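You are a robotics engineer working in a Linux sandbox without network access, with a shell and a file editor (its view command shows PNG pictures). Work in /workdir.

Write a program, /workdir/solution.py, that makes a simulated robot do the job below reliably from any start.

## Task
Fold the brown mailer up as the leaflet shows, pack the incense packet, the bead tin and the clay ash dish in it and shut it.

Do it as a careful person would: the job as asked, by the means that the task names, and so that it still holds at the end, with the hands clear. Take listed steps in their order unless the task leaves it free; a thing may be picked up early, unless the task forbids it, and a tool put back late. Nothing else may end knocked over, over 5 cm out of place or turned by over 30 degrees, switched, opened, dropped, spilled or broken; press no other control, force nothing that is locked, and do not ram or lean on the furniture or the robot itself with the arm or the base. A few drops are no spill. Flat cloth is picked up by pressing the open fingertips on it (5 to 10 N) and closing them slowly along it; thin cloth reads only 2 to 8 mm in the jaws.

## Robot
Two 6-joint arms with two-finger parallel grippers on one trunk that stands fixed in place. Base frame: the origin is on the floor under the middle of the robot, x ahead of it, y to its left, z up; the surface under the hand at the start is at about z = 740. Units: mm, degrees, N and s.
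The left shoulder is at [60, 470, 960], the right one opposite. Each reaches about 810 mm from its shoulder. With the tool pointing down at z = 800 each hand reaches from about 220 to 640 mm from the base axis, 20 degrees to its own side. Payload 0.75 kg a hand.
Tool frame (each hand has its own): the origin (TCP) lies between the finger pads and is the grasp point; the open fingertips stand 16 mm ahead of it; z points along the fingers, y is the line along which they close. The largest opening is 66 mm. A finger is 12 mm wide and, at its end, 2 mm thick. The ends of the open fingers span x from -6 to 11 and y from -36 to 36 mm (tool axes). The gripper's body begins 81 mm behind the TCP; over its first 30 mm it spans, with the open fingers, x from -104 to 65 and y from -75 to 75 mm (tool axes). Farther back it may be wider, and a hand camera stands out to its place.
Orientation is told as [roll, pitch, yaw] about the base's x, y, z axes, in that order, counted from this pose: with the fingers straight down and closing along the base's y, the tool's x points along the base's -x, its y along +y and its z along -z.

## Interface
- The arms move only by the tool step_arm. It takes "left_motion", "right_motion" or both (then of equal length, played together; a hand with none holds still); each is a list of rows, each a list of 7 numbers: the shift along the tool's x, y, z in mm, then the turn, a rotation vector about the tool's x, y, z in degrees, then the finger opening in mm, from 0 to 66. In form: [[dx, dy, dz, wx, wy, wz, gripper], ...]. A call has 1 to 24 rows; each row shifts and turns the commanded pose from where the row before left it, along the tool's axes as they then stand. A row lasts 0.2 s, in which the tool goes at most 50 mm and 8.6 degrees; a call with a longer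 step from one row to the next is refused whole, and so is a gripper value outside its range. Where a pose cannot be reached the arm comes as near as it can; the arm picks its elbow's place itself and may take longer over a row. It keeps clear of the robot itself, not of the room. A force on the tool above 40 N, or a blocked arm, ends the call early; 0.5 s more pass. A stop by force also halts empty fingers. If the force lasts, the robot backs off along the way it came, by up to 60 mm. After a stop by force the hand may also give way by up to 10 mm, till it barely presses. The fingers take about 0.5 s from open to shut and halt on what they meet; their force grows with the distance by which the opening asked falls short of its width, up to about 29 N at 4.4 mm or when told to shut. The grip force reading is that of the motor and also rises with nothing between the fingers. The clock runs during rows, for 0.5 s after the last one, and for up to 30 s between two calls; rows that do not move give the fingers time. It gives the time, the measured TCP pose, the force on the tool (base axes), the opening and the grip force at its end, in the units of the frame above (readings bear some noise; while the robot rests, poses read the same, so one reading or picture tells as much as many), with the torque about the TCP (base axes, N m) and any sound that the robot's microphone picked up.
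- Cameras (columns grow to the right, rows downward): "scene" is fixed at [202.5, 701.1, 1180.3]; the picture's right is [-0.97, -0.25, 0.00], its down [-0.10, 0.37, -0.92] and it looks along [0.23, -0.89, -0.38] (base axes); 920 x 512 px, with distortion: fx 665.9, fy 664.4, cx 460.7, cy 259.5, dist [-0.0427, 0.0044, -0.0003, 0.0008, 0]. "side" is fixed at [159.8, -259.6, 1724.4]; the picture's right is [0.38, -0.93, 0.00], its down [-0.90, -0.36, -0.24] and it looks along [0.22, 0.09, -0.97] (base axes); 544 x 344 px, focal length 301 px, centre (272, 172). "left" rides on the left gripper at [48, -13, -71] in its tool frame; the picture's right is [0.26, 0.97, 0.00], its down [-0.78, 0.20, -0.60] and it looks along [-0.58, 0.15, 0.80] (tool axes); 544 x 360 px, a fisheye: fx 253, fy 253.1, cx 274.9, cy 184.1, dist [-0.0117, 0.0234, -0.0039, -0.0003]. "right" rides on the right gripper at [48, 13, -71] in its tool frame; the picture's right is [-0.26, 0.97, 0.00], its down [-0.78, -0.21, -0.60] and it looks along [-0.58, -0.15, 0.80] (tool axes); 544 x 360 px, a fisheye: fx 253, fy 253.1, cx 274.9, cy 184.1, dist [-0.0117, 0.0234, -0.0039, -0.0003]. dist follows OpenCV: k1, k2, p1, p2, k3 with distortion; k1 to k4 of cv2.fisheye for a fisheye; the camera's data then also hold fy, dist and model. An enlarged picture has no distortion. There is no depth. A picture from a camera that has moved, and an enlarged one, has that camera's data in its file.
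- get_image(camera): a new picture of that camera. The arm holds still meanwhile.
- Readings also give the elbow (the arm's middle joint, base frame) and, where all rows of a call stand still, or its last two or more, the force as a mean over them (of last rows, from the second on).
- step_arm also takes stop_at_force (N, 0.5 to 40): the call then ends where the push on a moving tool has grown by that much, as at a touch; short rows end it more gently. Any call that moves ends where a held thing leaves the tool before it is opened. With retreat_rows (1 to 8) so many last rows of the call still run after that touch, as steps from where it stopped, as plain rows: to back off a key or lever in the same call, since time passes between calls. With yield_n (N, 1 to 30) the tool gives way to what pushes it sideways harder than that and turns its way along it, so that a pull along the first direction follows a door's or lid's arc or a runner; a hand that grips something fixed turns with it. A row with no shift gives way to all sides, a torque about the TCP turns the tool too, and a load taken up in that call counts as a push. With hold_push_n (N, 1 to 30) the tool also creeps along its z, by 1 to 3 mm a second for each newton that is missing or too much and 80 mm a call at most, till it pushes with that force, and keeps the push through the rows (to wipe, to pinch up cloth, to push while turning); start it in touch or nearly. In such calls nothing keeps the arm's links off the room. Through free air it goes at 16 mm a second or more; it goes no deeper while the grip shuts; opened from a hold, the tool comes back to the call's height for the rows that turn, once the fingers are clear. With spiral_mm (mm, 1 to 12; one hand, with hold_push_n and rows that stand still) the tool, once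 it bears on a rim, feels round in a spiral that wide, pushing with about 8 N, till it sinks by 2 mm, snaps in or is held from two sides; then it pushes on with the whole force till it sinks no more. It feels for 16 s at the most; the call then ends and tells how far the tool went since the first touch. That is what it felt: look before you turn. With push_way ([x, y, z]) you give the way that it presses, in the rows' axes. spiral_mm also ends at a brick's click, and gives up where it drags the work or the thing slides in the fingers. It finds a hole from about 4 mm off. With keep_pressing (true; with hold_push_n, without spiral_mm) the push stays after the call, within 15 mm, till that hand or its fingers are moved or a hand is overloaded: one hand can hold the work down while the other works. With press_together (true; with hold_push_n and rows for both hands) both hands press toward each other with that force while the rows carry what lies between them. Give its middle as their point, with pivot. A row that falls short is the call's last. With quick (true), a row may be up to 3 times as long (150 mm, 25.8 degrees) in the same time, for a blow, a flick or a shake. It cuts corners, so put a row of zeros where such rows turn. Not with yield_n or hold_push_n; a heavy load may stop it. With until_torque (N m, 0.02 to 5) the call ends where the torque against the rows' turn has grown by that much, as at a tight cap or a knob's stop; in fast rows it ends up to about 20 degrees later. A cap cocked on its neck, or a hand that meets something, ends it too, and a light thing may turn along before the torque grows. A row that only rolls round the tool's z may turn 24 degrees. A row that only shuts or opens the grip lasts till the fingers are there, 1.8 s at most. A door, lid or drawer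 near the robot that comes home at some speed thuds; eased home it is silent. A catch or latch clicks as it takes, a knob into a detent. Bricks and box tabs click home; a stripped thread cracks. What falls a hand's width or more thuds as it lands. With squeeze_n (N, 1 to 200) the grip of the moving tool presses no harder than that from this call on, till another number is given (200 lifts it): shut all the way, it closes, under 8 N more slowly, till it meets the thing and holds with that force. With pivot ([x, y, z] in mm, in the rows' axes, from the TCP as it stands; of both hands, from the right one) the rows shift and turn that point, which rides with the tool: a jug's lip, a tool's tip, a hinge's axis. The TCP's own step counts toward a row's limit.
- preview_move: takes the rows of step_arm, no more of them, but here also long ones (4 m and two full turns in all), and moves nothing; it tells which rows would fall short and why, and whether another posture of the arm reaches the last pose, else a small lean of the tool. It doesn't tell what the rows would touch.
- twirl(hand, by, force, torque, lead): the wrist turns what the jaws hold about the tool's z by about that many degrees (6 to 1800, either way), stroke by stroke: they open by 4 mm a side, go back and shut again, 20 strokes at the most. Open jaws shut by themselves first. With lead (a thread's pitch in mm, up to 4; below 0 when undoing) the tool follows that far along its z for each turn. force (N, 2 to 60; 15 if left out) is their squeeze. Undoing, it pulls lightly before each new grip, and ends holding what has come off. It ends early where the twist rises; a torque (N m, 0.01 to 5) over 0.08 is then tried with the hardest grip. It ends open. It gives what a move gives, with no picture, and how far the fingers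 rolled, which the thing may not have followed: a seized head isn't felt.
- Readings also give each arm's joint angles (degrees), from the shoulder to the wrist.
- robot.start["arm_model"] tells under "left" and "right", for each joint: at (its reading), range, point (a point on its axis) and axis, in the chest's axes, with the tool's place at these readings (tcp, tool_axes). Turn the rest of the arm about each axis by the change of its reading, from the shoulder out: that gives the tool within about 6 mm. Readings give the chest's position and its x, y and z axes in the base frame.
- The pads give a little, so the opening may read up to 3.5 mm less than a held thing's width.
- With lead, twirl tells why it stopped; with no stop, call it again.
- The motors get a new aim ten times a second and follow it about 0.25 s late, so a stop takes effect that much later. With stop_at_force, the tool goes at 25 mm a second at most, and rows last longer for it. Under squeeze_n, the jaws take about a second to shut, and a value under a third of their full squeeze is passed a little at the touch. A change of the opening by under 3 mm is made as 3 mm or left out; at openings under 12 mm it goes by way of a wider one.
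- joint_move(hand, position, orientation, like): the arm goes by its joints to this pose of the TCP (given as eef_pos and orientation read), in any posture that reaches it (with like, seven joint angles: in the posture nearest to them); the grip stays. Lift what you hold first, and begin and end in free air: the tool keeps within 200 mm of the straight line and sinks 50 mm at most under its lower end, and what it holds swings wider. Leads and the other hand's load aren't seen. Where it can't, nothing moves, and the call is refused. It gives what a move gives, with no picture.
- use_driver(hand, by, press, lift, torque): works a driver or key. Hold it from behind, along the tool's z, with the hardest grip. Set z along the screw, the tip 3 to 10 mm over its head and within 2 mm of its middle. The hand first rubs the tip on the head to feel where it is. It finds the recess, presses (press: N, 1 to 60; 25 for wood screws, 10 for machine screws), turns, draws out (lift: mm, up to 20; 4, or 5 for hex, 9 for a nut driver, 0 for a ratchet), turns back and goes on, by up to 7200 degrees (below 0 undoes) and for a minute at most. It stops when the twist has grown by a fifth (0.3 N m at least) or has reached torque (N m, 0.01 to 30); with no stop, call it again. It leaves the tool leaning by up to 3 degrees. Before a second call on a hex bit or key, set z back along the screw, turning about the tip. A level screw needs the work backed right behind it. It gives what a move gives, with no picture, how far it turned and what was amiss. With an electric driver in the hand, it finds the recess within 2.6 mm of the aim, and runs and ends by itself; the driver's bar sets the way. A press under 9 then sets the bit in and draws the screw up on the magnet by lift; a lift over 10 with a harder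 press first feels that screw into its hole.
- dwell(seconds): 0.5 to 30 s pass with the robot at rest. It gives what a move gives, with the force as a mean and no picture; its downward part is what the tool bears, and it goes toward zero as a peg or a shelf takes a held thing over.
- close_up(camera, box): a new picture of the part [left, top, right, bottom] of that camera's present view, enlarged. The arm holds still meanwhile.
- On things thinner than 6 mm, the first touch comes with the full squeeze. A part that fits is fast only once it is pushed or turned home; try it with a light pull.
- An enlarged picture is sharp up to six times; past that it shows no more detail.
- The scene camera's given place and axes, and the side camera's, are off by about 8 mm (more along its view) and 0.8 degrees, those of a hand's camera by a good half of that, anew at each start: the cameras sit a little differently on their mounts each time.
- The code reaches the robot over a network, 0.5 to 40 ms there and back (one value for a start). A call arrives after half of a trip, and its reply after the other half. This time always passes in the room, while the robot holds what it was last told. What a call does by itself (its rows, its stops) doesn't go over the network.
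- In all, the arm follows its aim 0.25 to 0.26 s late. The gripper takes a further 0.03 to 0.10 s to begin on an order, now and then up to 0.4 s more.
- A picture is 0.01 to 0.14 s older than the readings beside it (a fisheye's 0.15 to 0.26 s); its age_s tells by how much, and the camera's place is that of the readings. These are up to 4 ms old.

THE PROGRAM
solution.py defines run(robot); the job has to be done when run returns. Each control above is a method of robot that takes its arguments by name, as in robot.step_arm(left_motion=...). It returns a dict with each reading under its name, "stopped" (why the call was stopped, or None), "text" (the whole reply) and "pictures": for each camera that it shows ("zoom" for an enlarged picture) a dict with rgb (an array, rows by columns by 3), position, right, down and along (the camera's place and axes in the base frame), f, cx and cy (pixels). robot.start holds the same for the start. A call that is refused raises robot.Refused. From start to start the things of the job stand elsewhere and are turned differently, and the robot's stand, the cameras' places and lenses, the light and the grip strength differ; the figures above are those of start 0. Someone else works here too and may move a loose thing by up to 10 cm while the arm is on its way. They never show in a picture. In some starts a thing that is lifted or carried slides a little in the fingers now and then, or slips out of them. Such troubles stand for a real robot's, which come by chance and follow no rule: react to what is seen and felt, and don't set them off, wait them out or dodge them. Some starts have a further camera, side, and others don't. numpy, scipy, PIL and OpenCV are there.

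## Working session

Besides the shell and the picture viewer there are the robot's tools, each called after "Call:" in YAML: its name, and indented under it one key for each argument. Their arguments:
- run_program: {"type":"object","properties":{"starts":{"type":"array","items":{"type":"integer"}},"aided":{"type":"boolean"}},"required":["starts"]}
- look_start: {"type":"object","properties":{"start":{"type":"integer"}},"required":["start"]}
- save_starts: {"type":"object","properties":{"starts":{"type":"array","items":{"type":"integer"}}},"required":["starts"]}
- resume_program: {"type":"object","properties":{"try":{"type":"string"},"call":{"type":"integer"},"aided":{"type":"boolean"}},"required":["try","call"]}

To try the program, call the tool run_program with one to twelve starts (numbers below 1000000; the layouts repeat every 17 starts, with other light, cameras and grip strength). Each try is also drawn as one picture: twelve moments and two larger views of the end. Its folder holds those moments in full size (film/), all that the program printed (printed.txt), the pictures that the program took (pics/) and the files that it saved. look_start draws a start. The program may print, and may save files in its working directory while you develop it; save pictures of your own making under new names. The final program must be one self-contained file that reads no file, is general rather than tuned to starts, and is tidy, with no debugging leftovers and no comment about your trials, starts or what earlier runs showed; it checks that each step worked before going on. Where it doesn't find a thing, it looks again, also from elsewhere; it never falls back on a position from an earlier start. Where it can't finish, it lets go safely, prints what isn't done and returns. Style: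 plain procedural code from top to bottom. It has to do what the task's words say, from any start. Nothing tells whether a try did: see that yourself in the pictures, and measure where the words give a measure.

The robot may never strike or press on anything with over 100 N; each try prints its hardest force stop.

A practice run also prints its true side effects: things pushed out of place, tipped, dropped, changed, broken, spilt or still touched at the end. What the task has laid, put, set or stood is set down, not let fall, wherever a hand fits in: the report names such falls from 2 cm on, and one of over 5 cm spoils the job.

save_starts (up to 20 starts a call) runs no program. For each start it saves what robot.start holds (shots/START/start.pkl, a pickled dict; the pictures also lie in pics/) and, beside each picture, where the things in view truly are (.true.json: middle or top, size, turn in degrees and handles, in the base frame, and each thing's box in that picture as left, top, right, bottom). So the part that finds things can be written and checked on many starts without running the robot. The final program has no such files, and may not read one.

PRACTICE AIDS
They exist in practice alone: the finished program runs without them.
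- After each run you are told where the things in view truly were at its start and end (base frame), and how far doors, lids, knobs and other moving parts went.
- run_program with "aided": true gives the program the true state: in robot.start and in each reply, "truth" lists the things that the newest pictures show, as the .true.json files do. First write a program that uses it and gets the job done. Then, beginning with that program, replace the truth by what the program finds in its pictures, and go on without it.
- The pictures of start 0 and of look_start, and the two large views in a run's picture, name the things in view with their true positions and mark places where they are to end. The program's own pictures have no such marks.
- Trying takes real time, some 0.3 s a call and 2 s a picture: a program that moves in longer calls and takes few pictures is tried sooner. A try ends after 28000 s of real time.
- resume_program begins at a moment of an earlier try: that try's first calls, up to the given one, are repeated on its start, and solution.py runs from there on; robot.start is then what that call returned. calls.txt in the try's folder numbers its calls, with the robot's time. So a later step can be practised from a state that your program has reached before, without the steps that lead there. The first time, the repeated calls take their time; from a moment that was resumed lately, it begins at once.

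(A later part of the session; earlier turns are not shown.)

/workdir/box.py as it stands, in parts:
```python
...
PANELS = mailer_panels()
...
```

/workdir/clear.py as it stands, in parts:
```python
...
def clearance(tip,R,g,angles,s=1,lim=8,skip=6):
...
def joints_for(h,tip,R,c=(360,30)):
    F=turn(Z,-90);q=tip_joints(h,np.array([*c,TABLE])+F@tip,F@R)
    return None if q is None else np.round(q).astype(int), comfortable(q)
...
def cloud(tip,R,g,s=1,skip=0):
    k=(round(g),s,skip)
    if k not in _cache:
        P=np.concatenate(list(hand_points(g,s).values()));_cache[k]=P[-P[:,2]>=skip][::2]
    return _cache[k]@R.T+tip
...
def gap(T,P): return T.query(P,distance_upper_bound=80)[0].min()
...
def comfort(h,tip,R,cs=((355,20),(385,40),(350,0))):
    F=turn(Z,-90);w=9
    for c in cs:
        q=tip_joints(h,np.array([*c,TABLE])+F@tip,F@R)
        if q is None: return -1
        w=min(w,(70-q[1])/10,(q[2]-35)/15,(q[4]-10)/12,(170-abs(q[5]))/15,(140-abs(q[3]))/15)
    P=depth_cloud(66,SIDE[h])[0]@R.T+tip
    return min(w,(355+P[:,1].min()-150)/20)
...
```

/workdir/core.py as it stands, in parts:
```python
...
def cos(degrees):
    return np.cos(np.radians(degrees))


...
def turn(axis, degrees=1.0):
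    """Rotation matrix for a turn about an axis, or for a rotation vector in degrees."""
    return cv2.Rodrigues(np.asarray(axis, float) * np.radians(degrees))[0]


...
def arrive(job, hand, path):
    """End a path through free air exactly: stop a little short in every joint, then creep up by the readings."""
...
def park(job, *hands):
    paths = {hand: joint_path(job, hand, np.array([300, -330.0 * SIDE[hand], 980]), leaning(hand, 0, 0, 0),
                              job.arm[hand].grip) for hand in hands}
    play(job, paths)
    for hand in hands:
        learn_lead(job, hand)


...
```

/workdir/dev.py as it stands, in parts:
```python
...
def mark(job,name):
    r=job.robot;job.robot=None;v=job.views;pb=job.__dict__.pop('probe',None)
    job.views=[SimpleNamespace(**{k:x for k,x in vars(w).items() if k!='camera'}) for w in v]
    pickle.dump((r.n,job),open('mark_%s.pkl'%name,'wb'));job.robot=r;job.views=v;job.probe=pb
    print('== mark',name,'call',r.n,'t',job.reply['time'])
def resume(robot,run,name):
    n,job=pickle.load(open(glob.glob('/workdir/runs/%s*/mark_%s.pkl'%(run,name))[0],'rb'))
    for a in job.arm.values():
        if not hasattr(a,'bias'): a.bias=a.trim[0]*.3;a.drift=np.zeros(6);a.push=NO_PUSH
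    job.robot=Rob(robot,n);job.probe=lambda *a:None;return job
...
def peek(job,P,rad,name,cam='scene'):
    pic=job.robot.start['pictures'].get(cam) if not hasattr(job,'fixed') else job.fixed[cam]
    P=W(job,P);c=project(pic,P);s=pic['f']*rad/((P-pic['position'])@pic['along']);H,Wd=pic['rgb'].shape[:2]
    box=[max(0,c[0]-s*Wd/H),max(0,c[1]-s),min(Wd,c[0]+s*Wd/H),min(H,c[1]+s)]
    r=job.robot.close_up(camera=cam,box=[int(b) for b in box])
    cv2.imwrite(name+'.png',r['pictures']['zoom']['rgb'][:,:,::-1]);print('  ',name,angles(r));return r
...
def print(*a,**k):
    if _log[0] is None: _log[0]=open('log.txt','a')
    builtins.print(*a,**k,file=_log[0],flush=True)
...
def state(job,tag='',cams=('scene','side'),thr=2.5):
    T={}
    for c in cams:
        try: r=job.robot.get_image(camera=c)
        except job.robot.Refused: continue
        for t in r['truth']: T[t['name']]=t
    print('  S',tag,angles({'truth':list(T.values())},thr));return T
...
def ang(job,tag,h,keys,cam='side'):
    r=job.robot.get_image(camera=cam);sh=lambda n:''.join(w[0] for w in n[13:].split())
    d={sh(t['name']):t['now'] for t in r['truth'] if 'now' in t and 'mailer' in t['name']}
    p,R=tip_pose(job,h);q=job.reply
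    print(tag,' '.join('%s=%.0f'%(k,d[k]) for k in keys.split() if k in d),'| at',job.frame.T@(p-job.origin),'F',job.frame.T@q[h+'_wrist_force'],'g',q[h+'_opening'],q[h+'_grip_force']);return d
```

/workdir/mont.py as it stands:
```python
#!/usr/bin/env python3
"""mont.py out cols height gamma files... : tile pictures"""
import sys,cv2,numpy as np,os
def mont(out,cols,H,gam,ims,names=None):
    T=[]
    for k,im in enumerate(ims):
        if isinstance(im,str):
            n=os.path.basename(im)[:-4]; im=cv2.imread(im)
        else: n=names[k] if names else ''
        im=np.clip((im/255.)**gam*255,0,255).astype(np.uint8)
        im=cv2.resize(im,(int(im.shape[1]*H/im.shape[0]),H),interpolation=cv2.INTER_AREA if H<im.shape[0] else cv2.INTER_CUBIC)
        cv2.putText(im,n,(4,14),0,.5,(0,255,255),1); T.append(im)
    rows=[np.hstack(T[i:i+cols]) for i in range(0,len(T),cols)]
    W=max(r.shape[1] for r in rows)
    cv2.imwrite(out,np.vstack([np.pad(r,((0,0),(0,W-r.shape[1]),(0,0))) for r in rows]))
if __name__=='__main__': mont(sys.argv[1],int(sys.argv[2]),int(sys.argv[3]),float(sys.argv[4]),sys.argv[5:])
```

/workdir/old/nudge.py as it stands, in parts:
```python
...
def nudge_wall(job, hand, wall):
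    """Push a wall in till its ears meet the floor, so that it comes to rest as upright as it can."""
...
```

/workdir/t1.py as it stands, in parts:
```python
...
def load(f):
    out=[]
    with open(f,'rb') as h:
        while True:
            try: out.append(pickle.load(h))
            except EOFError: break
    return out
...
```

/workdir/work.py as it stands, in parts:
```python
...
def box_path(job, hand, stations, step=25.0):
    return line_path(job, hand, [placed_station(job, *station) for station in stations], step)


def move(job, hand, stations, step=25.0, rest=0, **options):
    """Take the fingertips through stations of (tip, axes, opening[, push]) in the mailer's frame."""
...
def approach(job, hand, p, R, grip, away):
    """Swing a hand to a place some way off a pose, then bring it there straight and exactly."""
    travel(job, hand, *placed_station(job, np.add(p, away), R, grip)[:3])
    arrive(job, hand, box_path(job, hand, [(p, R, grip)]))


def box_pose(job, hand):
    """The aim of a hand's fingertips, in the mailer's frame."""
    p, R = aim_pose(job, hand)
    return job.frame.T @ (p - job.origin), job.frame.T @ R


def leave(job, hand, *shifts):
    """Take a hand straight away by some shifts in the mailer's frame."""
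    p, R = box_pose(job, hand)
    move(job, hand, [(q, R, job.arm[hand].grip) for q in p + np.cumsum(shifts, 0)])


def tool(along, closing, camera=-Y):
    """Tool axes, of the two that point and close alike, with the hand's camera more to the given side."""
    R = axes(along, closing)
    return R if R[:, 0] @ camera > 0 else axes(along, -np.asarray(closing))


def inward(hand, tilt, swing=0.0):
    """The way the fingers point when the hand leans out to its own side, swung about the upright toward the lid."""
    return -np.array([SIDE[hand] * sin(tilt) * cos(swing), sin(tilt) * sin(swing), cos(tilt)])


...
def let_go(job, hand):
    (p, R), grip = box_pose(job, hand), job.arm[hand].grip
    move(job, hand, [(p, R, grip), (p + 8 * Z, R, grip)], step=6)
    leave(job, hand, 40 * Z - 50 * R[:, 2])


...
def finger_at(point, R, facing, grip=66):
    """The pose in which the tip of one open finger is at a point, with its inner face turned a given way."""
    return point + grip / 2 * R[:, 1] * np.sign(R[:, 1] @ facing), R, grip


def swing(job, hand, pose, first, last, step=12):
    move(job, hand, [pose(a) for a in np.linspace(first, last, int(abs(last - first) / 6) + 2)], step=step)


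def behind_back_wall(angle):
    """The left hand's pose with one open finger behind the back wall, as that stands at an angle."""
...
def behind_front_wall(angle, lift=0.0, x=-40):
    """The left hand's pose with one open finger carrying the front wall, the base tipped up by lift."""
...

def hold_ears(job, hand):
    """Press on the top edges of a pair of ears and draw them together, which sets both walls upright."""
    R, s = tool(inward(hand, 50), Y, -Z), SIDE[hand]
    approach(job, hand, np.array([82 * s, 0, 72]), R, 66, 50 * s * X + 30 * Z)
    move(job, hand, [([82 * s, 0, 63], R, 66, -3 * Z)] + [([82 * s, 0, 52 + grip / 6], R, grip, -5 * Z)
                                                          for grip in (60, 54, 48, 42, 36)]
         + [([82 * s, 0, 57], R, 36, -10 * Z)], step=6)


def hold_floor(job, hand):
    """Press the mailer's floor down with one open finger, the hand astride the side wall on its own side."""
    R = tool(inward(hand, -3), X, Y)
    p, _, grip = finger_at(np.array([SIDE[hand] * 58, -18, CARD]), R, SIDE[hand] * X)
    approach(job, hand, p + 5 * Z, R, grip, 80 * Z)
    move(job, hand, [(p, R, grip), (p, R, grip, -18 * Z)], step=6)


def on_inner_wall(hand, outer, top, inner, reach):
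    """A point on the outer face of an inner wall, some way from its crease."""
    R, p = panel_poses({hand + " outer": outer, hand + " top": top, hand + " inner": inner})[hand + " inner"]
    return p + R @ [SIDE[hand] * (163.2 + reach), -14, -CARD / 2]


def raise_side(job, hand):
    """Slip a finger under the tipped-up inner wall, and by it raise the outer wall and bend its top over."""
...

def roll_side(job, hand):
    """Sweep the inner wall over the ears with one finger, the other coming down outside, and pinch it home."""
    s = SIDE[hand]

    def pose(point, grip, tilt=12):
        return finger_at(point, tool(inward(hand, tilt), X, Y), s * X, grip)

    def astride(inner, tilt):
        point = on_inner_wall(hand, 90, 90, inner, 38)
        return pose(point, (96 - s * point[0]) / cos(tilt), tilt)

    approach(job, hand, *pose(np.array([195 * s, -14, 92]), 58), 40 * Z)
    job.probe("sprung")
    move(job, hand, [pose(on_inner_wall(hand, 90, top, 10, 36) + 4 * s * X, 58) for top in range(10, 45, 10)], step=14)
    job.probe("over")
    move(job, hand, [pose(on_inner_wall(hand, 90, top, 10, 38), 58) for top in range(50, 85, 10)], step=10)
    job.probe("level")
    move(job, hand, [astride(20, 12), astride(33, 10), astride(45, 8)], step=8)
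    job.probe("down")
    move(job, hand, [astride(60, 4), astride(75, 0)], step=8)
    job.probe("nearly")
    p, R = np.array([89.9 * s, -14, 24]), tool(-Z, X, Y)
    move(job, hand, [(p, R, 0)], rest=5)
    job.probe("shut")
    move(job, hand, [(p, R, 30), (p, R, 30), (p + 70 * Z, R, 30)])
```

```bash
cd /workdir && cat dev.py clear.py v.sh solution.py old/nudge.py
```

```text
from core import *
import core, pickle, os, glob, time
np.set_printoptions(precision=1,suppress=True,linewidth=220)
class Rob:
    def __init__(s,r,n=0): s.r=r;s.n=n;s.start=r.start;s.Refused=r.Refused;s.last=r.start;s.sounds=[]
    def __getattr__(s,k):
        f=getattr(s.r,k)
        def g(**kw):
            o=f(**kw);s.n+=1;s.last=o
            for l in o['text'].split('\n'):
                if 'sound' in l.lower() or 'click' in l or 'thud' in l or 'crack' in l: print('   [%d]'%s.n,l[:200])
            if k=='step_arm' and ('short' in o['text'] or 'reach' in o['text']): print('   [%d] SHORT'%s.n,[l[:200] for l in o['text'].split('\n') if 'short' in l or 'reach' in l])
            if o.get('stopped'): print('   [%d] STOP'%s.n,o['stopped'][:110])
            return o
        return g
def mark(job,name):
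    r=job.robot;job.robot=None;v=job.views;pb=job.__dict__.pop('probe',None)
    job.views=[SimpleNamespace(**{k:x for k,x in vars(w).items() if k!='camera'}) for w in v]
    pickle.dump((r.n,job),open('mark_%s.pkl'%name,'wb'));job.robot=r;job.views=v;job.probe=pb
    print('== mark',name,'call',r.n,'t',job.reply['time'])
def resume(robot,run,name):
    n,job=pickle.load(open(glob.glob('/workdir/runs/%s*/mark_%s.pkl'%(run,name))[0],'rb'))
    for a in job.arm.values():
        if not hasattr(a,'bias'): a.bias=a.trim[0]*.3;a.drift=np.zeros(6);a.push=NO_PUSH
    job.robot=Rob(robot,n);job.probe=lambda *a:None;return job
def truth_lie(r):
    m=[t for t in r['truth'] if t['name']=='brown mailer'][0]
    return np.array([*m['centre'][:2],m['yaw']],float)
def W(job,p): return job.origin+job.frame@np.array(p,float)
def show(job,h,tag=''):
    p,R=tip_pose(job,h);a,A=aim_pose(job,h);r=job.reply
    print(tag,h[0],'aim',job.frame.T@(a-job.origin),'at',job.frame.T@(p-job.origin),'rot %.1f'%np.linalg.norm(turn_vector(A.T@R)),'F',job.frame.T@r[h+'_wrist_force'],'g',r[h+'_opening'],r[h+'_grip_force'])
def angles(r,thr=.4):
    T=r.get('truth',[])
    sh=lambda n:''.join(w[0] for w in n[13:].split())
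    return ' '.join('%s=%.1f'%(sh(t['name']),t['now']) for t in T if 'now' in t and 'mailer' in t['name'] and abs(t['now'])>thr)+' '+str([(t['centre'],t['yaw'],t['tilt']) for t in T if t['name']=='brown mailer'])
def peek(job,P,rad,name,cam='scene'):
    pic=job.robot.start['pictures'].get(cam) if not hasattr(job,'fixed') else job.fixed[cam]
    P=W(job,P);c=project(pic,P);s=pic['f']*rad/((P-pic['position'])@pic['along']);H,Wd=pic['rgb'].shape[:2]
    box=[max(0,c[0]-s*Wd/H),max(0,c[1]-s),min(Wd,c[0]+s*Wd/H),min(H,c[1]+s)]
    r=job.robot.close_up(camera=cam,box=[int(b) for b in box])
    cv2.imwrite(name+'.png',r['pictures']['zoom']['rgb'][:,:,::-1]);print('  ',name,angles(r));return r
import builtins
_log=[None]
def print(*a,**k):
    if _log[0] is None: _log[0]=open('log.txt','a')
    builtins.print(*a,**k,file=_log[0],flush=True)
def MR(job,z,y): return job.frame@axes(np.array(z,float),np.array(y,float))
def go(job,h,way,step=25.,rest=0,pr=True,**k):
    path=line_path(job,h,[(W(job,p),R,g,*[job.frame@np.array(f,float) for f in F]) for p,R,g,*F in way],step)
    st=play(job,{h:path+path[-1:]*rest},**k)
    if pr: show(job,h)
    return st
def hpic(job,h,name):
    r=job.robot.get_image(camera=h);cv2.imwrite(name+'.png',r['pictures'][h]['rgb'][:,:,::-1]);print('  ',name,angles(r));return r
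def hold(job,h,P,R,F=12,g=0):
    P=np.array(P,float);travel(job,h,W(job,P+[0,0,60]),R,g);go(job,h,[(P+[0,0,7],R,g)],pr=False);learn_lead(job,h);go(job,h,[(P,R,g),(P,R,g,[0,0,-F])],step=6)

def arr(job,h,way,step=25.,pr=True):
    arrive(job,h,line_path(job,h,[(W(job,p),R,g) for p,R,g in way],step))
    if pr: print('  arrive',h,job.frame.T@(tip_pose(job,h)[0]-W(job,way[-1][0])))
_play=core.play
def play(job,paths,**k):
    st=_play(job,paths,**k)
    pickle.dump({h:(inverse(h,*job.arm[h].sent),read_joints(job,h),job.reply[h+'_wrist_force'],job.reply[h+'_wrist_torque'],job.arm[h].way.copy()) for h in SIDE},open('trace.pkl','ab'))
    return st
core.play=play
def truth_ang(job):
    return angles(job.robot.get_image(camera='scene'))
def pry(job,h,A,u,g,phi,press=14,sq=8,name=None,low=1.0):
    """A: pivot finger's place (2d), u: outward, g: opening"""
    u=np.array(u,float);w=np.cross(u,Z);A=np.array([A[0],A[1],CARD])
    d0=-np.degrees((CARD-low)/g)
    def pose(f,lift=0):
        v=u*cos(f)+Z*sin(f);zz=u*sin(f)-Z*cos(f)
        R=MR(job,zz,v);R2=MR(job,zz,-v)
        tip=A+v*g/2+Z*lift
        q1,q2=tip_joints(h,W(job,tip),R),tip_joints(h,W(job,tip),R2)
        return tip,(R if abs(q1[5])<abs(q2[5]) else R2)
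    p,R=pose(d0,40);travel(job,h,W(job,p),R,g)
    p,R=pose(d0,6);arr(job,h,[(p,R,g)])
    p,R=pose(d0);go(job,h,[(p,R,g),(p,R,g,[0,0,-press])],step=5)
    if name: peek(job,p,45,name+'a')
    go(job,h,[(p,R,g-20,[0,0,-press])],rest=5,squeeze_n=sq)
    if name: peek(job,p,45,name+'b')
    for f0,f1 in zip(np.linspace(d0,phi,3),np.linspace(d0,phi,3)[1:]):
        go(job,h,[(*pose(f),g-20,[0,0,-press]) for f in np.linspace(f0,f1,4)[1:]],step=10)
        if name: peek(job,p,45,name+'c%d'%f1)
    p1,R=pose(phi)
    go(job,h,[(p1,R,66),(p1,R,66),(p1-job.frame.T@R[:,2]*25+Z*10,R,66)],squeeze_n=200)
    if name: peek(job,p,45,name+'d')
    go(job,h,[(p+Z*110,pose(0)[1],66)],pr=False)
def preview(job,h,stations):
    p0,R0=job.arm[h].sent;rows=[]
    for tip,R,g in stations:
        p=tip-R@TIP
        rows.append([*map(float,R0.T@(p-p0)),*map(float,turn_vector(R0.T@R)),float(g)]);p0,R0=p,R
    return job.robot.preview_move(**{h+'_motion':rows})
import work
work.play=play
from work import *
def truth_show(job,tag=''):
    r=job.robot.get_image(camera='scene');print('  T',tag,angles(r));return r
def refind(job):
    for h in SIDE:
        for tilt,toward,spin,dist in (CALIBRATION_VIEWS[0],CALIBRATION_VIEWS[4]):
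            R=leaning(h,tilt,toward,spin);tip=looking_at(h,job.origin+job.frame@[0,50,0]-30*SIDE[h]*Y,R,dist)
            travel(job,h,tip,R,66,rest=2);print(view_blank(job,h,1.0));calibrate(job)
        park(job,h)
    print('lie',job.lies[-1])
def hzoom(job,h,P,rad,name):
    v=hand_view(job,h);c=project(v.camera,W(job,P));s=253*rad/np.linalg.norm(W(job,P)-v.camera['position'])
    r=job.robot.close_up(camera=h,box=[int(max(0,c[0]-s*1.5)),int(max(0,c[1]-s)),int(min(544,c[0]+s*1.5)),int(min(360,c[1]+s))])
    cv2.imwrite(name+'.png',r['pictures']['zoom']['rgb'][:,:,::-1])
def state(job,tag='',cams=('scene','side'),thr=2.5):
    T={}
    for c in cams:
        try: r=job.robot.get_image(camera=c)
        except job.robot.Refused: continue
        for t in r['truth']: T[t['name']]=t
    print('  S',tag,angles({'truth':list(T.values())},thr));return T
def true_lie(job,T=None):
    T=T or state(job,'lie');m=T['brown mailer'];job.lies.append(np.array([*m['centre'][:2],m['yaw']],float)+job.__dict__.get('off',np.array([-.5,-1.9,-.5])))
    job.origin,job.frame=lie_frame(job.lies[-1])
def ang(job,tag,h,keys,cam='side'):
    r=job.robot.get_image(camera=cam);sh=lambda n:''.join(w[0] for w in n[13:].split())
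    d={sh(t['name']):t['now'] for t in r['truth'] if 'now' in t and 'mailer' in t['name']}
    p,R=tip_pose(job,h);q=job.reply
    print(tag,' '.join('%s=%.0f'%(k,d[k]) for k in keys.split() if k in d),'| at',job.frame.T@(p-job.origin),'F',job.frame.T@q[h+'_wrist_force'],'g',q[h+'_opening'],q[h+'_grip_force']);return d
"""offline clearance of the hand against the mailer (mailer frame)"""
from box import *
def frustum(a,b,n=12):
    # a,b: (d,x0,x1,y0,y1)
    P=[]
    for t in np.linspace(0,1,n):
        d,x0,x1,y0,y1=np.array(a)*(1-t)+np.array(b)*t
        for u in np.linspace(0,1,max(3,int((x1-x0)/4))):
            P+=[(x0+(x1-x0)*u,y0,-d),(x0+(x1-x0)*u,y1,-d)]
        for u in np.linspace(0,1,max(2,int((y1-y0)/4))):
            P+=[(x0,y0+(y1-y0)*u,-d),(x1,y0+(y1-y0)*u,-d)]
    return np.array(P)
FING=np.r_[frustum((0,-5.5,5.5,0,2),(62,-28,28,0,31),25),frustum((62,-28,28,0,31),(91,-28,28,0,31),8)]
def hand_points(g,s=1):
    return {'f+':FING+[0,g/2,0],'f-':FING*[1,-1,1]-[0,g/2,0],'rail':frustum((91,-22,18,-75,75),(116,-22,18,-75,75),7),
      'body':frustum((116,-35,35,-35,35),(250,-40,40,-40,40),25),'cam':frustum((86,20,63,-25+13*s,25+13*s),(115,20,63,-25+13*s,25+13*s),7),
      'dummy':frustum((106,-117,-20,-25,25),(151,-117,-20,-25,25),10)}
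def poly_dist(P,poly):
    poly=np.array(poly,float);a=poly;b=np.roll(poly,-1,0);d=b-a
    w=P[:,None,:2]-a;t=np.clip((w*d).sum(2)/(d*d).sum(1),0,1);e=np.linalg.norm(w-t[...,None]*d,axis=2).min(1)
    c=((a[:,1]>P[:,None,1])!=(b[:,1]>P[:,None,1]))&(P[:,None,0]<a[:,0]+(P[:,None,1]-a[:,1])*d[:,0]/np.where(d[:,1]==0,1e-9,d[:,1]))
    ins=c.sum(1)%2==1
    return np.where(ins,-e,e)
def clearance(tip,R,g,angles,s=1,lim=8,skip=6):
    out=[];poses=panel_poses(angles)
    for part,P in hand_points(g,s).items():
        P=P[-P[:,2]>=skip];Wd=P@R.T+tip
        if Wd[:,2].min()<lim and part[0]!='f' or Wd[:,2].min()<0: out.append('%s/table %.0f'%(part,Wd[:,2].min()))
        for n,(Rp,p) in poses.items():
            L=(Wd-p)@Rp;e=poly_dist(L,PANELS[n][3]);d=np.hypot(np.maximum(e,0),np.maximum(np.abs(L[:,2])-1.45,0))
            k=d.argmin()
            if d[k]<lim and not (abs(Rp[2,2])>.999 and p[2]<2 and d[k]>1):
                near=(np.abs(L[:,2])<3)&(e<0)
                out.append('%s/%s %.0f(d%.0f)'%(part,n,e[near].min() if near.any() else d[k],-P[k,2]))
    return out
def joints_for(h,tip,R,c=(360,30)):
    F=turn(Z,-90);q=tip_joints(h,np.array([*c,TABLE])+F@tip,F@R)
    return None if q is None else np.round(q).astype(int), comfortable(q)
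from scipy.spatial import cKDTree
_cache={}
def cloud(tip,R,g,s=1,skip=0):
    k=(round(g),s,skip)
    if k not in _cache:
        P=np.concatenate(list(hand_points(g,s).values()));_cache[k]=P[-P[:,2]>=skip][::2]
    return _cache[k]@R.T+tip
def box_cloud(angles,step=4,only=None):
    out=[]
    for n,(Rp,p) in panel_poses(angles).items():
        if only and not only(n): continue
        o=np.array(PANELS[n][3],float);lo,hi=o.min(0),o.max(0)
        G=np.stack(np.meshgrid(np.linspace(lo[0],hi[0],int((hi[0]-lo[0])/step)+2),np.linspace(lo[1],hi[1],int((hi[1]-lo[1])/step)+2)),-1).reshape(-1,2)
        G=G[poly_dist(G,o)<0.1]
        out.append(np.c_[G,np.zeros(len(G))]@Rp.T+p)
    return np.concatenate(out)
def tree(*clouds):
    P=np.concatenate(clouds);P=P[np.unique(np.round(P/3),axis=0,return_index=True)[1]]
    return cKDTree(P)
def gap(T,P): return T.query(P,distance_upper_bound=80)[0].min()
def depth_cloud(g,s):
    k=('d',round(g/2),s)
    if k not in _cache:
        H=hand_points(round(g/2)*2,s);_cache[k]=(np.concatenate(list(H.values()))[::2],np.concatenate([[n]*len(v) for n,v in H.items()])[::2])
    return _cache[k]
def margin(T,tip,R,g,s,contact=None,want=14,slope=.22,why=False):
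    """smallest ratio of clearance to what is wanted; near the contact less is wanted"""
    P,N=depth_cloud(g,s);Wd=P@R.T+tip
    d=np.minimum(T.query(Wd,distance_upper_bound=40)[0]-1.4,Wd[:,2]-1.5)
    need=np.full(len(P),float(want))
    if contact is not None:
        r=np.linalg.norm(Wd-contact,axis=1);need=np.where(r<14,-1,np.minimum(want,slope*r))
    m=np.where(need>0,d/np.maximum(need,1e-3),9);k=m.argmin()
    return (m[k],str(N[k]),round(-P[k,2]),Wd[k].round()) if why else m[k]
def comfort(h,tip,R,cs=((355,20),(385,40),(350,0))):
    F=turn(Z,-90);w=9
    for c in cs:
        q=tip_joints(h,np.array([*c,TABLE])+F@tip,F@R)
        if q is None: return -1
        w=min(w,(70-q[1])/10,(q[2]-35)/15,(q[4]-10)/12,(170-abs(q[5]))/15,(140-abs(q[3]))/15)
    P=depth_cloud(66,SIDE[h])[0]@R.T+tip
    return min(w,(355+P[:,1].min()-150)/20)
def search(f,x0,sc,n=500,seed=0):
    r=np.random.default_rng(seed);x=np.array(x0,float);b=f(x)
    for k in range(n):
        y=x+r.normal(size=len(x))*sc*(1.05-k/n)*r.choice([.3,1])
        v=f(y)
        if v>b: x,b=y,v
    return x,b
#!/bin/bash
# v.sh cols height : log and montage of the newest run's a*.png
cd /workdir; d=$(ls -d runs/* | tail -1); [ -n "$3" ] && d=$(ls -d runs/$3*| tail -1)
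cat $d/log.txt; tail -5 $d/printed.txt
f=$(ls -v $d/a*.png 2>/dev/null); [ -n "$f" ] && python3 mont.py a.png ${1:-3} ${2:-280} 0.8 $f
exit 0
import sys; sys.path.insert(0,'/workdir')
from dev import *
def run(robot):
    job=resume(robot,'045_start4','raised');k=[0];hand='right';s=1
    job.fixed=pickle.load(open('/workdir/shots/4/start.pkl','rb'))['pictures']
    pr=lambda t,h='left':ang(job,t,h,'lfe lbe fw bw','scene')
    p,R=box_pose(job,'left');move(job,'left',[(p,R,66),(p+8*Z,R,66)],step=6)
    R=tool(-Z,X,Y)
    arrive(job,'left',box_path(job,'left',[([-90,0,19],R,30)]));pr('astride');peek(job,[-90,0,40],60,'a1')
    move(job,'left',[([-90,0,19],R,0)],rest=6,squeeze_n=4);pr('shut');peek(job,[-90,0,40],60,'a2');hzoom(job,'left',[-90,0,20],40,'a3')
    for z,f in((14,2),(9,4),(4,6),(3,16)):
        move(job,'left',[([-90,0,z],R,0,-f*Z)],step=3);pr(z)
    peek(job,[-90,0,40],60,'a4');state(job)
    move(job,'left',[([-90,0,3],R,0,-16*Z)],rest=3,squeeze_n=200);pr('hard');state(job)
    mark(job,'kheld')
def nudge_pose(hand, wall, angle):
    """A pose with one open finger outside the front wall, or behind the lid's wing."""
    s, end = SIDE[hand], 1 if wall == "back" else -1
    R, p = panel_poses({wall: angle})[wall]
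    point, tilt = ([112 * s, 180], 35) if wall == "back" else ([45 * s, -102], 12)
    return finger_at(p + R @ [*point, -CARD / 2], tool(inward(hand, tilt), Y, SIDE[hand] * X), -end * Y)


def nudge_wall(job, hand, wall):
    """Push a wall in till its ears meet the floor, so that it comes to rest as upright as it can."""
    def pose(angle):
        return nudge_pose(hand, wall, angle)

    first = 66 if wall == "back" else 55
    approach(job, hand, *pose(first), 40 * Z + 40 * SIDE[hand] * X)
    swing(job, hand, pose, first, 97)
    job.probe(wall)
    swing(job, hand, pose, 97, 72, step=8)
    leave(job, hand, 50 * Z + 40 * SIDE[hand] * X)
```

```bash
cd /workdir && cat runs/047_start4/solution.py; cat runs/047_start4/log.txt | cut -c1-220; cat runs/049_start4/log.txt | cut -c1-220; ls runs | tail -3
```

```text
import sys; sys.path.insert(0,'/workdir')
from dev import *
def run(robot):
    job=resume(robot,'045_start4','raised');k=[0];hand='right';s=1
    job.fixed=pickle.load(open('/workdir/shots/4/start.pkl','rb'))['pictures']
    pr=lambda t:ang(job,t,hand,'row rwt riw rfe rbe fw bw')
    def pose(x,z,out,tilt,push=0):
        return (*finger_at(np.array([s*x,-14,z]), tool(inward(hand, tilt), X, Y), s * X, (out-x)/cos(tilt)),-push*Z)
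    approach(job, hand, *pose(195,92,245,12)[:3], 40 * Z)
    move(job,hand,[pose(100,96,150,12),pose(78,91,128,12)],step=14);pr('over')
    for st in ((66,80,112,12),(61,68,104,12),(60,59,96,12,1),(59,50,94,10,2),(60,39,93.5,8,3),(64,28,93.5,5,3),(72,19,93.5,2,3),(79,14,94,0,3)):
        move(job,hand,[pose(*st)],step=6);pr(st)
    mark(job,'near')
    R=tool(-Z,X,Y);p=np.array([89.,-14,13])
    for g in (11,8,0):
        move(job,hand,[(p,R,g)],rest=3);pr('g%d'%g)
    move(job, hand, [(p, R, 30), (p, R, 30)]);pr('open');move(job,hand,[(p + 80 * Z, R, 30)]);park(job,'right');pr('end')
    peek(job,[100,0,50],110,'a4','side');state(job)
over row=88 rwt=21 riw=25 rfe=89 rbe=89 fw=81 | at [104.6 -13.3  85.6] F [ 2.2 -1.8  1.5] g 51.1 0.0
(66, 80, 112, 12) row=91 rwt=34 riw=36 rfe=94 rbe=93 fw=81 | at [ 90.9 -13.2  75.1] F [ 5.2 -4.   2.7] g 46.8 0.1
(61, 68, 104, 12) row=91 rwt=51 riw=39 rfe=95 rbe=94 fw=81 | at [ 84.  -12.4  65.3] F [ 5.2 -2.3  3.8] g 43.4 0.1
(60, 59, 96, 12, 1) row=90 rwt=62 riw=44 rfe=90 rbe=94 fw=81 | at [ 78.8 -12.2  57.3] F [ 3.3 -2.7  3.5] g 36.6 0.1
(59, 50, 94, 10, 2) row=90 rwt=65 riw=57 rfe=90 rbe=94 fw=81 | at [ 77.9 -11.8  48.4] F [ 4.4 -2.   5.6] g 36.9 0.9
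(60, 39, 93.5, 8, 3) row=90 rwt=65 riw=77 rfe=90 rbe=94 fw=81 | at [ 80.5 -11.4  36.8] F [ 5.2 -1.9  4.2] g 32.5 1.7
(64, 28, 93.5, 5, 3) row=90 rwt=63 riw=91 rfe=90 rbe=93 fw=81 | at [ 82.3 -11.3  26.5] F [ 3.7 -1.7  4.3] g 28.8 1.2
(72, 19, 93.5, 2, 3) row=90 rwt=61 riw=106 rfe=90 rbe=92 fw=81 | at [ 86.2 -10.3  20.6] F [ 5.9 -3.   5. ] g 20.1 4.3
   [274] STOP stopped in row 1 (right hand): the held thing left the tool; the commanded pose is now the measured one
(79, 14, 94, 0, 3) row=90 rwt=55 riw=118 rfe=90 rbe=90 fw=81 | at [ 88.7 -12.   14.7] F [ 0.5 -0.7  1.1] g 15.5 1.9
== mark near call 275 t 464.3
   [276] STOP stopped in row 4 (right hand): the held thing left the tool; the commanded pose is now the measured one
g11 row=90 rwt=56 riw=121 rfe=90 rbe=90 fw=81 | at [ 90.2 -12.5  14.3] F [ 0.5 -0.6  0.2] g 11.2 4.3
g8 row=90 rwt=59 riw=121 rfe=90 rbe=90 fw=81 | at [ 88.6 -14.5  14.3] F [ 4.3 -2.9  2.3] g 8.4 13.0
g0 row=90 rwt=60 riw=120 rfe=90 rbe=90 fw=81 | at [ 88.2 -14.4  14.2] F [ 4.2 -2.3  1.7] g 8.4 13.4
open row=90 rwt=53 riw=115 rfe=90 rbe=90 fw=81 | at [ 87.8 -14.7  14.1] F [-0.1 -0.4  0. ] g 30.7 0.2
end rfe=84 rbe=82 fw=81 bw=80 | at [346.8 -79.8 239. ] F [-1.2  1.3  0.6] g 30.7 0.1
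   a4 lfe=82.9 low=0.8 lbe=87.5 lwt=0.9 fw=81.3 liw=13.9 bw=80.0 l=0.6 rfe=83.9 rbe=81.5 [([369.0, 21.0, 741.0], -88.0, 0)]
  S  lfe=82.9 lbe=87.5 fw=81.3 liw=13.9 bw=80.0 rfe=83.9 rbe=81.5 [([369.0, 21.0, 741.0], -88.0, 0)]
astride lfe=83 lbe=88 fw=82 bw=80 | at [-88.8   2.7  21.1] F [ 1.1  1.3 -1.6] g 29.8 0.1
   a1 lfe=83.1 lbe=87.7 lwt=1.1 riw=20.4 fw=81.8 liw=13.9 bw=80.0 rwt=15.6 rlw=1.4 [([371.0, 20.0, 741.0], -88.0, 0)]
shut lfe=88 lbe=88 fw=82 bw=80 | at [-91.   -5.   16.5] F [-0.2  0.4  2.2] g 2.2 18.4
   a2 lfe=88.3 lbe=87.7 lwt=1.1 riw=20.4 fw=81.8 liw=13.9 bw=79.9 rwt=15.6 rlw=1.4 [([371.0, 20.0, 741.0], -88.0, 0)]
14 lfe=89 lbe=88 fw=86 bw=80 | at [-91.2  -3.8  12.9] F [-1.   0.   2.8] g 2.8 4.7
9 lfe=90 lbe=88 fw=92 bw=80 | at [-90.6  -3.1   7.5] F [-1.4  0.8  6.4] g 2.8 4.2
4 lfe=90 lbe=88 fw=92 bw=79 | at [-90.4  -4.    3.4] F [-0.3  0.   9.7] g 2.8 5.0
3 lfe=90 lbe=88 fw=92 bw=79 | at [-90.5  -3.8   3.3] F [-0.2 -1.2 18.5] g 2.8 4.6
   a4 lfe=89.6 lbe=87.6 lwt=1.1 riw=20.3 fw=92.5 liw=13.9 bw=79.4 rwt=15.6 rlw=1.4 [([369.0, 20.0, 741.0], -88.0, 0)]
  S  lfe=89.6 lbe=87.6 riw=20.3 fw=92.5 liw=13.9 bw=79.4 rwt=15.6 [([369.0, 20.0, 741.0], -88.0, 0)]
hard lfe=90 lbe=88 fw=92 bw=79 | at [-90.1  -3.7   3.3] F [-1.7 -0.8 21.9] g 1.9 28.7
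  S  lfe=90.0 lbe=87.6 riw=20.3 fw=92.5 liw=13.9 bw=79.4 rwt=15.6 [([369.0, 20.0, 741.0], -88.0, 0)]
== mark kheld call 279 t 457.3
047_start4
048_start4
049_start4
```

```bash
cd /workdir && cat old/nudge.py >> work.py && cat > solution.py <<'E'
import sys; sys.path.insert(0,'/workdir')
from dev import *
def run(robot):
    job=resume(robot,'045_start4','raised');k=[0];hand='right';s=1
    job.fixed=pickle.load(open('/workdir/shots/4/start.pkl','rb'))['pictures']
    pr=lambda t,h='right':ang(job,t,h,'row rwt riw rfe rbe fw bw')
    p,R=box_pose(job,'left');move(job,'left',[(p,R,66),(p+8*Z,R,66)],step=6)
    R=tool(-Z,X,Y)
    arrive(job,'left',box_path(job,'left',[([-90,18,22],R,30)]))
    move(job,'left',[([-90,18,22],R,0)],rest=6,squeeze_n=4);pr('shut','left')
    move(job,'left',[([-90,18,z],R,0,-f*Z) for z,f in((14,2),(9,4),(4,6),(3,16))],step=3);state(job)
    nudge_wall(job,'right','front');state(job)
    mark(job,'held')
    def pose(x,z,out,tilt,push=0):
        return (*finger_at(np.array([s*x,-14,z]), tool(inward(hand, tilt), X, Y), s * X, (out-x)/cos(tilt)),-push*Z)
    approach(job, hand, *pose(195,92,245,12)[:3], 40 * Z)
    move(job,hand,[pose(100,96,150,12),pose(78,91,128,12)],step=14);pr('over')
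    for st in ((66,80,112,12),(61,68,104,12),(60,59,96,12,1),(59,50,94,10,2),(60,39,93.5,8,3),(64,28,93.5,5,3),(72,19,93.5,2,3),(79,14,94,0,3)):
        move(job,hand,[pose(*st)],step=6);pr(st)
    mark(job,'near')
    R=tool(-Z,X,Y);p=np.array([89.,-14,13])
    for g in (10,):
        move(job,hand,[(p,R,g)],rest=3);pr('g%d'%g)
    move(job, hand, [(p, R, 30), (p, R, 30)]);pr('open');move(job,hand,[(p + 80 * Z, R, 30)]);park(job,'right');pr('end')
    peek(job,[100,0,50],110,'a4','side');state(job)
E
```

```text
(no output)
```

Call:
resume_program:
  try: "045_start4"
  call: 252
  aided: true

```text
start 4: the program crashed; ended at 481 s after 36 calls; force stops 1, the hardest at 40 N; side effects: mailer left dust is still touched; mailer left back ear is still touched; mailer right inner is still touched; picture: runs/050_start4/film.png
truly, at the start (base frame, mm): brown mailer middle [373.0, -67.0, 741.0], turned -77.0 degrees; incense packet middle [321.0, -357.0, 749.0], turned 145.0 degrees; brown mailer inside top [377.0, -66.0, 743.0], turned -77.0 degrees; bead tin middle [567.0, 291.0, 749.0], turned 32.0 degrees; clay ash dish middle [567.0, -237.0, 748.0], turned -143.0 degrees; brown mailer left outer wall middle [345.0, 55.0, 741.0], turned to -0.0 degrees (shut 90.0, open 0.0); brown mailer left wall top middle [337.0, 89.0, 741.0], turned to 0.0 degrees (shut 90.0, open 0.0); brown mailer left inner wall middle [329.0, 122.0, 741.0], turned to 0.0 degrees (shut 90.0, open 0.0); brown mailer left back ear middle [429.0, 63.0, 741.0], turned to 0.0 degrees (shut 90.0, open 0.0); brown mailer left front ear middle [265.0, 25.0, 741.0], turned to -0.0 degrees (shut 90.0, open 0.0); brown mailer right front ear middle [317.0, -197.0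, 741.0], turned to -0.0 degrees (shut 90.0, open 0.0); brown mailer right wall top middle [410.0, -222.0, 741.0], turned to 0.0 degrees (shut 90.0, open 0.0); brown mailer right outer wall middle [402.0, -188.0, 741.0], turned to -0.0 degrees (shut 90.0, open 0.0); brown mailer right inner wall middle [418.0, -256.0, 741.0], turned to 0.0 degrees (shut 90.0, open 0.0); brown mailer back wall middle [457.0, -47.0, 741.0], turned to -0.0 degrees (shut 90.0, open 0.0); brown mailer front wall middle [290.0, -86.0, 741.0], turned to 0.0 degrees (shut 90.0, open 0.0)
truly, at the end (base frame, mm): brown mailer middle [364.0, 14.0, 741.0], turned -91.0 degrees; incense packet middle [321.0, -357.0, 749.0], turned 145.0 degrees; brown mailer inside top [368.0, 14.0, 743.0], turned -91.0 degrees; bead tin middle [567.0, 291.0, 749.0], turned 32.0 degrees; clay ash dish middle [567.0, -237.0, 748.0], turned -143.0 degrees; brown mailer right inner wall middle [363.0, -38.0, 798.0], turned to 55.0 degrees (shut 90.0, open 0.0); brown mailer left back ear middle [401.0, 104.0, 775.0], turned to 89.8 degrees (shut 90.0, open 0.0); brown mailer right wall top middle [363.0, -70.0, 806.0], turned to 48.9 degrees (shut 90.0, open 0.0); brown mailer left outer wall middle [366.0, 139.0, 742.0], turned to 0.4 degrees (shut 90.0, open 0.0); brown mailer left front ear middle [328.0, 108.0, 776.0], turned to 82.9 degrees (shut 90.0, open 0.0); brown mailer right front ear middle [323.0, -62.0, 775.0], turned to 121.4 degrees (shut 90.0, open 0.0); brown mailer right outer wall middle [363.0, -76.0, 773.0], turned to 95.3 degrees (shut 90.0, open 0.0); brown mailer left wall top middle [367.0, 174.0, 742.0], turned to 1.0 degrees (shut 90.0, open 0.0); brown mailer right back ear middle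 [407.0, -58.0, 774.0], turned to 139.8 degrees (shut 90.0, open 0.0); brown mailer front wall middle [304.0, 15.0, 772.0], turned to 77.8 degrees (shut 90.0, open 0.0); brown mailer back wall middle [424.0, 13.0, 773.0], turned to 79.9 degrees (shut 90.0, open 0.0)
truly, parts that move: brown mailer left outer wall turns from 90 (shut) to 0 (open) degrees: -0 at the start, -0 to 0.5 on the way, 0.4 at the end; brown mailer left wall top turns from 90 (shut) to 0 (open) degrees: 0 at the start, 0 to 1.1 on the way, 1 at the end; brown mailer left inner wall turns from 90 (shut) to 0 (open) degrees: 0 at the start, 0 to 13.9 on the way, 13.9 at the end; brown mailer left back ear turns from 90 (shut) to 0 (open) degrees: 0 at the start, 0 to 90.5 on the way, 89.8 at the end; brown mailer left front ear turns from 90 (shut) to 0 (open) degrees: -0 at the start, -0 to 83.1 on the way, 82.9 at the end; brown mailer right front ear turns from 90 (shut) to 0 (open) degrees: -0 at the start, -0 to 130.7 on the way, 121.4 at the end; brown mailer right wall top turns from 90 (shut) to 0 (open) degrees: 0 at the start, 0 to 57.1 on the way, 48.9 at the end; brown mailer right outer wall turns from 90 (shut) to 0 (open) degrees: -0 at the start, -0 to 95.5 on the way, 95.3 at the end
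Traceback (most recent call last):
  File "solution.py", line 19, in run
    move(job,hand,[pose(*st)],step=6);pr(st)
    ~~~~^^^^^^^^^^^^^^^^^^^^^^^^^^^^^
  File "/workdir/work.py", line 22, in move
    raise Failed("the %s hand was stopped: %s" % (hand, stopped))
core.Failed: the right hand was stopped: stopped in row 2 (right hand): the force on the tool passed its limit at 40 N (the readings are from after the stop); the commanded pose is now the measured one
```

```bash
cd /workdir && ./v.sh | cut -c1-200
```

```text
shut rwt=16 riw=20 fw=82 bw=77 | at [-91.4  18.6  20.4] F [ 0.5 -0.2  2. ] g 2.2 19.1
  S  lbe=90.3 lfe=83.0 riw=20.4 bw=80.4 liw=13.9 fw=81.8 llw=-6.4 rwt=15.6 [([372.0, 22.0, 741.0], -88.0, 0)]
  S  lbe=89.2 riw=68.2 lfe=82.9 rfe=83.8 rwt=36.2 row=59.8 rbe=81.4 bw=78.5 liw=13.9 [([364.0, 14.0, 742.0], -91.0, 0)]
== mark held call 271 t 465.8
over row=60 rwt=36 riw=63 rfe=84 rbe=81 bw=78 | at [104.8 -17.8  81.4] F [ 2.5 -1.1  0. ] g 51.1 0.1
(66, 80, 112, 12) row=64 rwt=44 riw=69 rfe=84 rbe=82 bw=78 | at [ 90.8 -16.4  71.9] F [ 3.3 -2.3  2.5] g 47.1 0.0
(61, 68, 104, 12) row=76 rwt=54 riw=55 rfe=86 rbe=110 bw=79 | at [ 77.7 -15.5  73.6] F [ 5.5 -5.2 16. ] g 44.0 0.0
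(60, 59, 96, 12, 1) row=87 rwt=55 riw=50 rfe=89 rbe=129 fw=79 | at [ 68.5 -14.8  72.5] F [ 5.6 -5.2 22.8] g 36.9 0.0
(59, 50, 94, 10, 2) row=90 rwt=55 riw=49 rfe=92 rbe=135 fw=79 | at [ 64.6 -14.7  71.3] F [ 5.5 -5.9 26.7] g 36.9 0.1
(60, 39, 93.5, 8, 3) row=94 rwt=55 riw=48 rfe=109 rbe=140 fw=79 bw=80 | at [ 61.5 -14.4  69.7] F [  9.6 -10.3  34.2] g 33.8 0.0
   [288] STOP stopped in row 2 (right hand): the force on the tool passed its limit at 40 N (the readings are from after the
    move(job,hand,[pose(*st)],step=6);pr(st)
    ~~~~^^^^^^^^^^^^^^^^^^^^^^^^^^^^^
  File "/workdir/work.py", line 22, in move
    raise Failed("the %s hand was stopped: %s" % (hand, stopped))
core.Failed: the right hand was stopped: stopped in row 2 (right hand): the force on the tool passed its limit at 40 N (the readings are from after the stop); the commanded pose is now the measured on
```

```bash
cd /workdir && python3 - <<'E'
s=open('work.py').read()
s=s[:s.index('def roll_side')]
i=s.index('def hold_ears');j=s.index('def hold_floor')
s=s[:i]+s[j:]
s+='''def astride(hand, x, z, out, tilt=0, push=0):
    """A pose with one fingertip in the box at x and z and the other outside the side wall, clear of the lid."""
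    s, R = SIDE[hand], turn(X, 10) @ tool(inward(hand, tilt), X, Y)
    return (*finger_at(np.array([s * x, -8, z]), R, s * X, (out - x) / cos(tilt)), -push * Z)


ROLL = [(100, 96, 150, 12), (78, 91, 128, 12), (66, 80, 112, 12), (61, 68, 104, 12), (60, 59, 96, 12, 1),
        (59, 50, 94, 10, 2), (60, 39, 93.5, 8, 3), (64, 28, 93.5, 5, 3), (72, 19, 93.5, 2, 3), (79, 14, 94, 0, 3)]


def roll_side(job, hand):
    """Sweep the inner wall over the ears with one finger while the other comes down outside."""
    approach(job, hand, *astride(hand, 195, 92, 245, 12)[:3], 40 * Z)
    move(job, hand, [astride(hand, *station) for station in ROLL[:2]], step=14)
    for station in ROLL[2:]:
        move(job, hand, [astride(hand, *station)], step=6)
        job.probe(station)


def clamp_side(job, hand):
    """Pinch a rolled side, which grips the ears in it, and press the mailer on the table."""
    p, R = astride(hand, 85, 12, 95)[:2]
    move(job, hand, [(p, R, 0)], rest=5, squeeze_n=6)
    move(job, hand, [(p - 8 * Z, R, 0, -8 * Z), (p - 8 * Z, R, 0, -22 * Z)], step=4)


def square_walls(job):
    """Push the front and back walls upright against the grip on their ears."""
    p, R, grip = behind_front_wall(66)
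    approach(job, "left", p, R, grip, 70 * Z)
    swing(job, "left", behind_front_wall, 66, 90)
    move(job, "left", [(*behind_front_wall(92), 4 * Y)], rest=2)
    job.probe("front")
    swing(job, "left", behind_front_wall, 90, 75)
    leave(job, "left", [-20, 0, 70])
    p, R, grip = behind_back_wall(62)
    approach(job, "left", p - 75 * X, R, grip, 20 * Z)
    move(job, "left", [(p, R, grip)], step=12)
    swing(job, "left", behind_back_wall, 62, 90)
    move(job, "left", [(*behind_back_wall(92), -4 * Y)], rest=2)
    job.probe("back")
    swing(job, "left", behind_back_wall, 90, 70)
    leave(job, "left", [-90, 10, 20])
'''
open('work.py','w').write(s)
E
cat > chk.py <<'E'
from clear import *
from work import *
def A(**k):
    names={''.join(w[0] for w in n.split())+('' if ' ' in n else n[1]):n for n in PANELS}
    names.update(fw='front',bw='back',lid='lid',flap='flap',li='left inner',ri='right inner')
    return {names[a]:v for a,v in k.items()}
def chk(tag,h,st,ang,other=None,lim=8):
    p,R,g=st[:3];p=np.array(p,float)
    o='' if other is None else 'gap %.0f'%gap(cKDTree(cloud(np.array(other[0],float),other[1],other[2],-SIDE[h])),cloud(p,R,g,SIDE[h]))
    print(tag,joints_for(h,p,R)[0],'c%.1f'%comfort(h,p,R),clearance(p,R,g,ang,SIDE[h],lim),o)
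E
cat > t1.py <<'E'
from chk import *
ears=dict(lfe=85,lbe=85,rfe=90,rbe=90)
hold=astride('right',85,4,95)
a=A(fw=91,bw=91,ro=90,rt=60,ri=120,li=14,**ears)
chk('hold','right',hold,a)
for w in (66,80,92): chk('front%d'%w,'left',behind_front_wall(w),A(fw=max(w,76),bw=78,ro=90,rt=60,ri=120,li=14,**ears),hold)
for w in (62,80,92): chk('back%d'%w,'left',behind_back_wall(w),A(fw=90,bw=max(w,76),ro=90,rt=60,ri=120,li=14,**ears),hold)
for st in ROLL: chk(st,'left',astride('left',*st),a,hold)
R=tool(inward('left',55),X,-Y)
for o,t in((5,3),(45,3),(91,3),(91,55)): chk((o,t),'left',finger_at(on_inner_wall('left',o,t,14,40),R,Z),a,hold)
E
python3 t1.py
```

```text
hold [  58   42   86  -12   47 -114] c2.4 ['f+/front 7(d66)', 'f+/right front ear 4(d8)', 'f+/right back ear 4(d36)', 'f+/right outer -31(d57)', 'f+/right top 1(d59)', 'f+/right inner 6(d59)', 'f-/front 4(d66)', 'f-/right front ear 4(d44)', 'f-/right back ear 4(d36)', 'f-/right outer 7(d8)', 'f-/right top 1(d66)', 'f-/right inner -30(d8)'] 
front66 [ 58  36  89   0  55 148] c1.3 [] gap 3
front80 [ 56  37  86   0  57 146] c1.4 ['f+/front -7(d16)'] gap 18
front92 [ 55  37  84   0  59 145] c1.5 ['f+/front -7(d8)'] gap 27
back62 [  23   47   99   88   68 -109] c2.1 [] gap inf
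back80 [  23   48   95   79   73 -119] c2.0 ['f+/back -6(d8)', 'f+/lid 4(d10)', 'f+/left back ear 4(d10)', 'f+/left wing 5(d13)'] gap inf
back92 [  23   49   92   72   77 -124] c1.9 ['f+/back 3(d8)', 'f+/lid 5(d8)', 'f+/left back ear 6(d10)', 'f+/left wing 7(d13)'] gap inf
(100, 96, 150, 12) [  47   16  114    2   34 -136] c2.0 [] gap inf
(78, 91, 128, 12) [  49   19  110    1   35 -133] c2.1 [] gap inf
(66, 80, 112, 12) [  50   22  108    0   34 -131] c2.1 [] gap 68
(61, 68, 104, 12) [  51   24  107    0   33 -130] c2.0 [] gap 60
(60, 59, 96, 12, 1) [  51   26  107    0   32 -129] c1.9 ['f-/left front ear 5(d8)'] gap 55
(59, 50, 94, 10, 2) [  52   28  105   -3   34 -126] c2.0 ['f-/left front ear -3(d8)', 'f-/left back ear 8(d8)'] gap 44
(60, 39, 93.5, 8, 3) [  53   29  104   -5   35 -124] c2.1 ['f-/left front ear -11(d8)', 'f-/left back ear 4(d10)'] gap 34
(64, 28, 93.5, 5, 3) [  54   32  102   -8   37 -120] c2.3 ['f-/left front ear -16(d8)', 'f-/left back ear 3(d18)'] gap 27
(72, 19, 93.5, 2, 3) [  54   33  101  -11   39 -118] c2.5 ['f-/left front ear -19(d8)', 'f-/left back ear 2(d26)'] gap 26
(79, 14, 94, 0, 3) [  55   34  100  -12   41 -116] c2.6 ['f+/front 7(d59)', 'f-/left front ear -21(d8)', 'f-/left back ear 1(d28)'] gap 27
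(5, 3) [ 16  29 131  91  52 -65] c2.9 ['f+/left inner 6(d18)'] gap inf
(45, 3) [ 23  18 129  86  49 -48] c3.0 [] gap inf
(91, 3) [ 35  19 120  87  42 -36] c2.4 [] gap 72
(91, 55) [ 39  25 116  93  40 -40] c2.2 ['dummy/left wing 6(d106)'] gap 31
```

```bash
cd /workdir && python3 - <<'E'
s=open('work.py').read()
a=s.index('def square_walls');b=s.index('    leave(job, "left", [-20, 0, 70])',a)
s=s[:a]+'''def square_walls(job):
    """Push the front and back walls upright against the grip on their ears."""
    def front(angle):
        return behind_front_wall(angle, x=-62)

    approach(job, "left", *front(64), 70 * Z)
    swing(job, "left", front, 64, 90)
    move(job, "left", [(*front(92), 4 * Y)], rest=2)
    job.probe("front")
    swing(job, "left", front, 90, 75)
'''+s[b:]
open('work.py','w').write(s)
E
cat > solution.py <<'E'
import sys; sys.path.insert(0,'/workdir')
from dev import *
def run(robot):
    job=resume(robot,'045_start4','raised');k=[0]
    job.fixed=pickle.load(open('/workdir/shots/4/start.pkl','rb'))['pictures']
    pr=lambda t,h='right':ang(job,t,h,'row rwt riw rfe rbe fw bw')
    roll_side(job,'right');pr('rolled')
    clamp_side(job,'right');pr('clamped')
    let_go(job,'left');state(job)
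    mark(job,'clamped')
    job.probe=lambda t:ang(job,t,'left','fw bw','scene')
    square_walls(job);state(job)
    mark(job,'square')
    job.probe=lambda t:ang(job,t,'left','low lwt liw lfe lbe fw bw','scene')
    raise_side(job,'left');state(job)
    mark(job,'lraised')
    roll_side(job,'left')
    mark(job,'lnear')
    peek(job,[-90,0,40],70,'a1')
    p,R=astride('left',85,13,95)[:2]
    move(job,'left',[(p,R,10.5)],rest=3);job.probe('g10')
    move(job,'left',[(p,R,30),(p,R,30)]);job.probe('open');move(job,'left',[(p-80*R[:,2],R,30)]);park(job,'left');state(job)
    peek(job,[-90,0,40],70,'a2')
E
```

```text
(no output)
```

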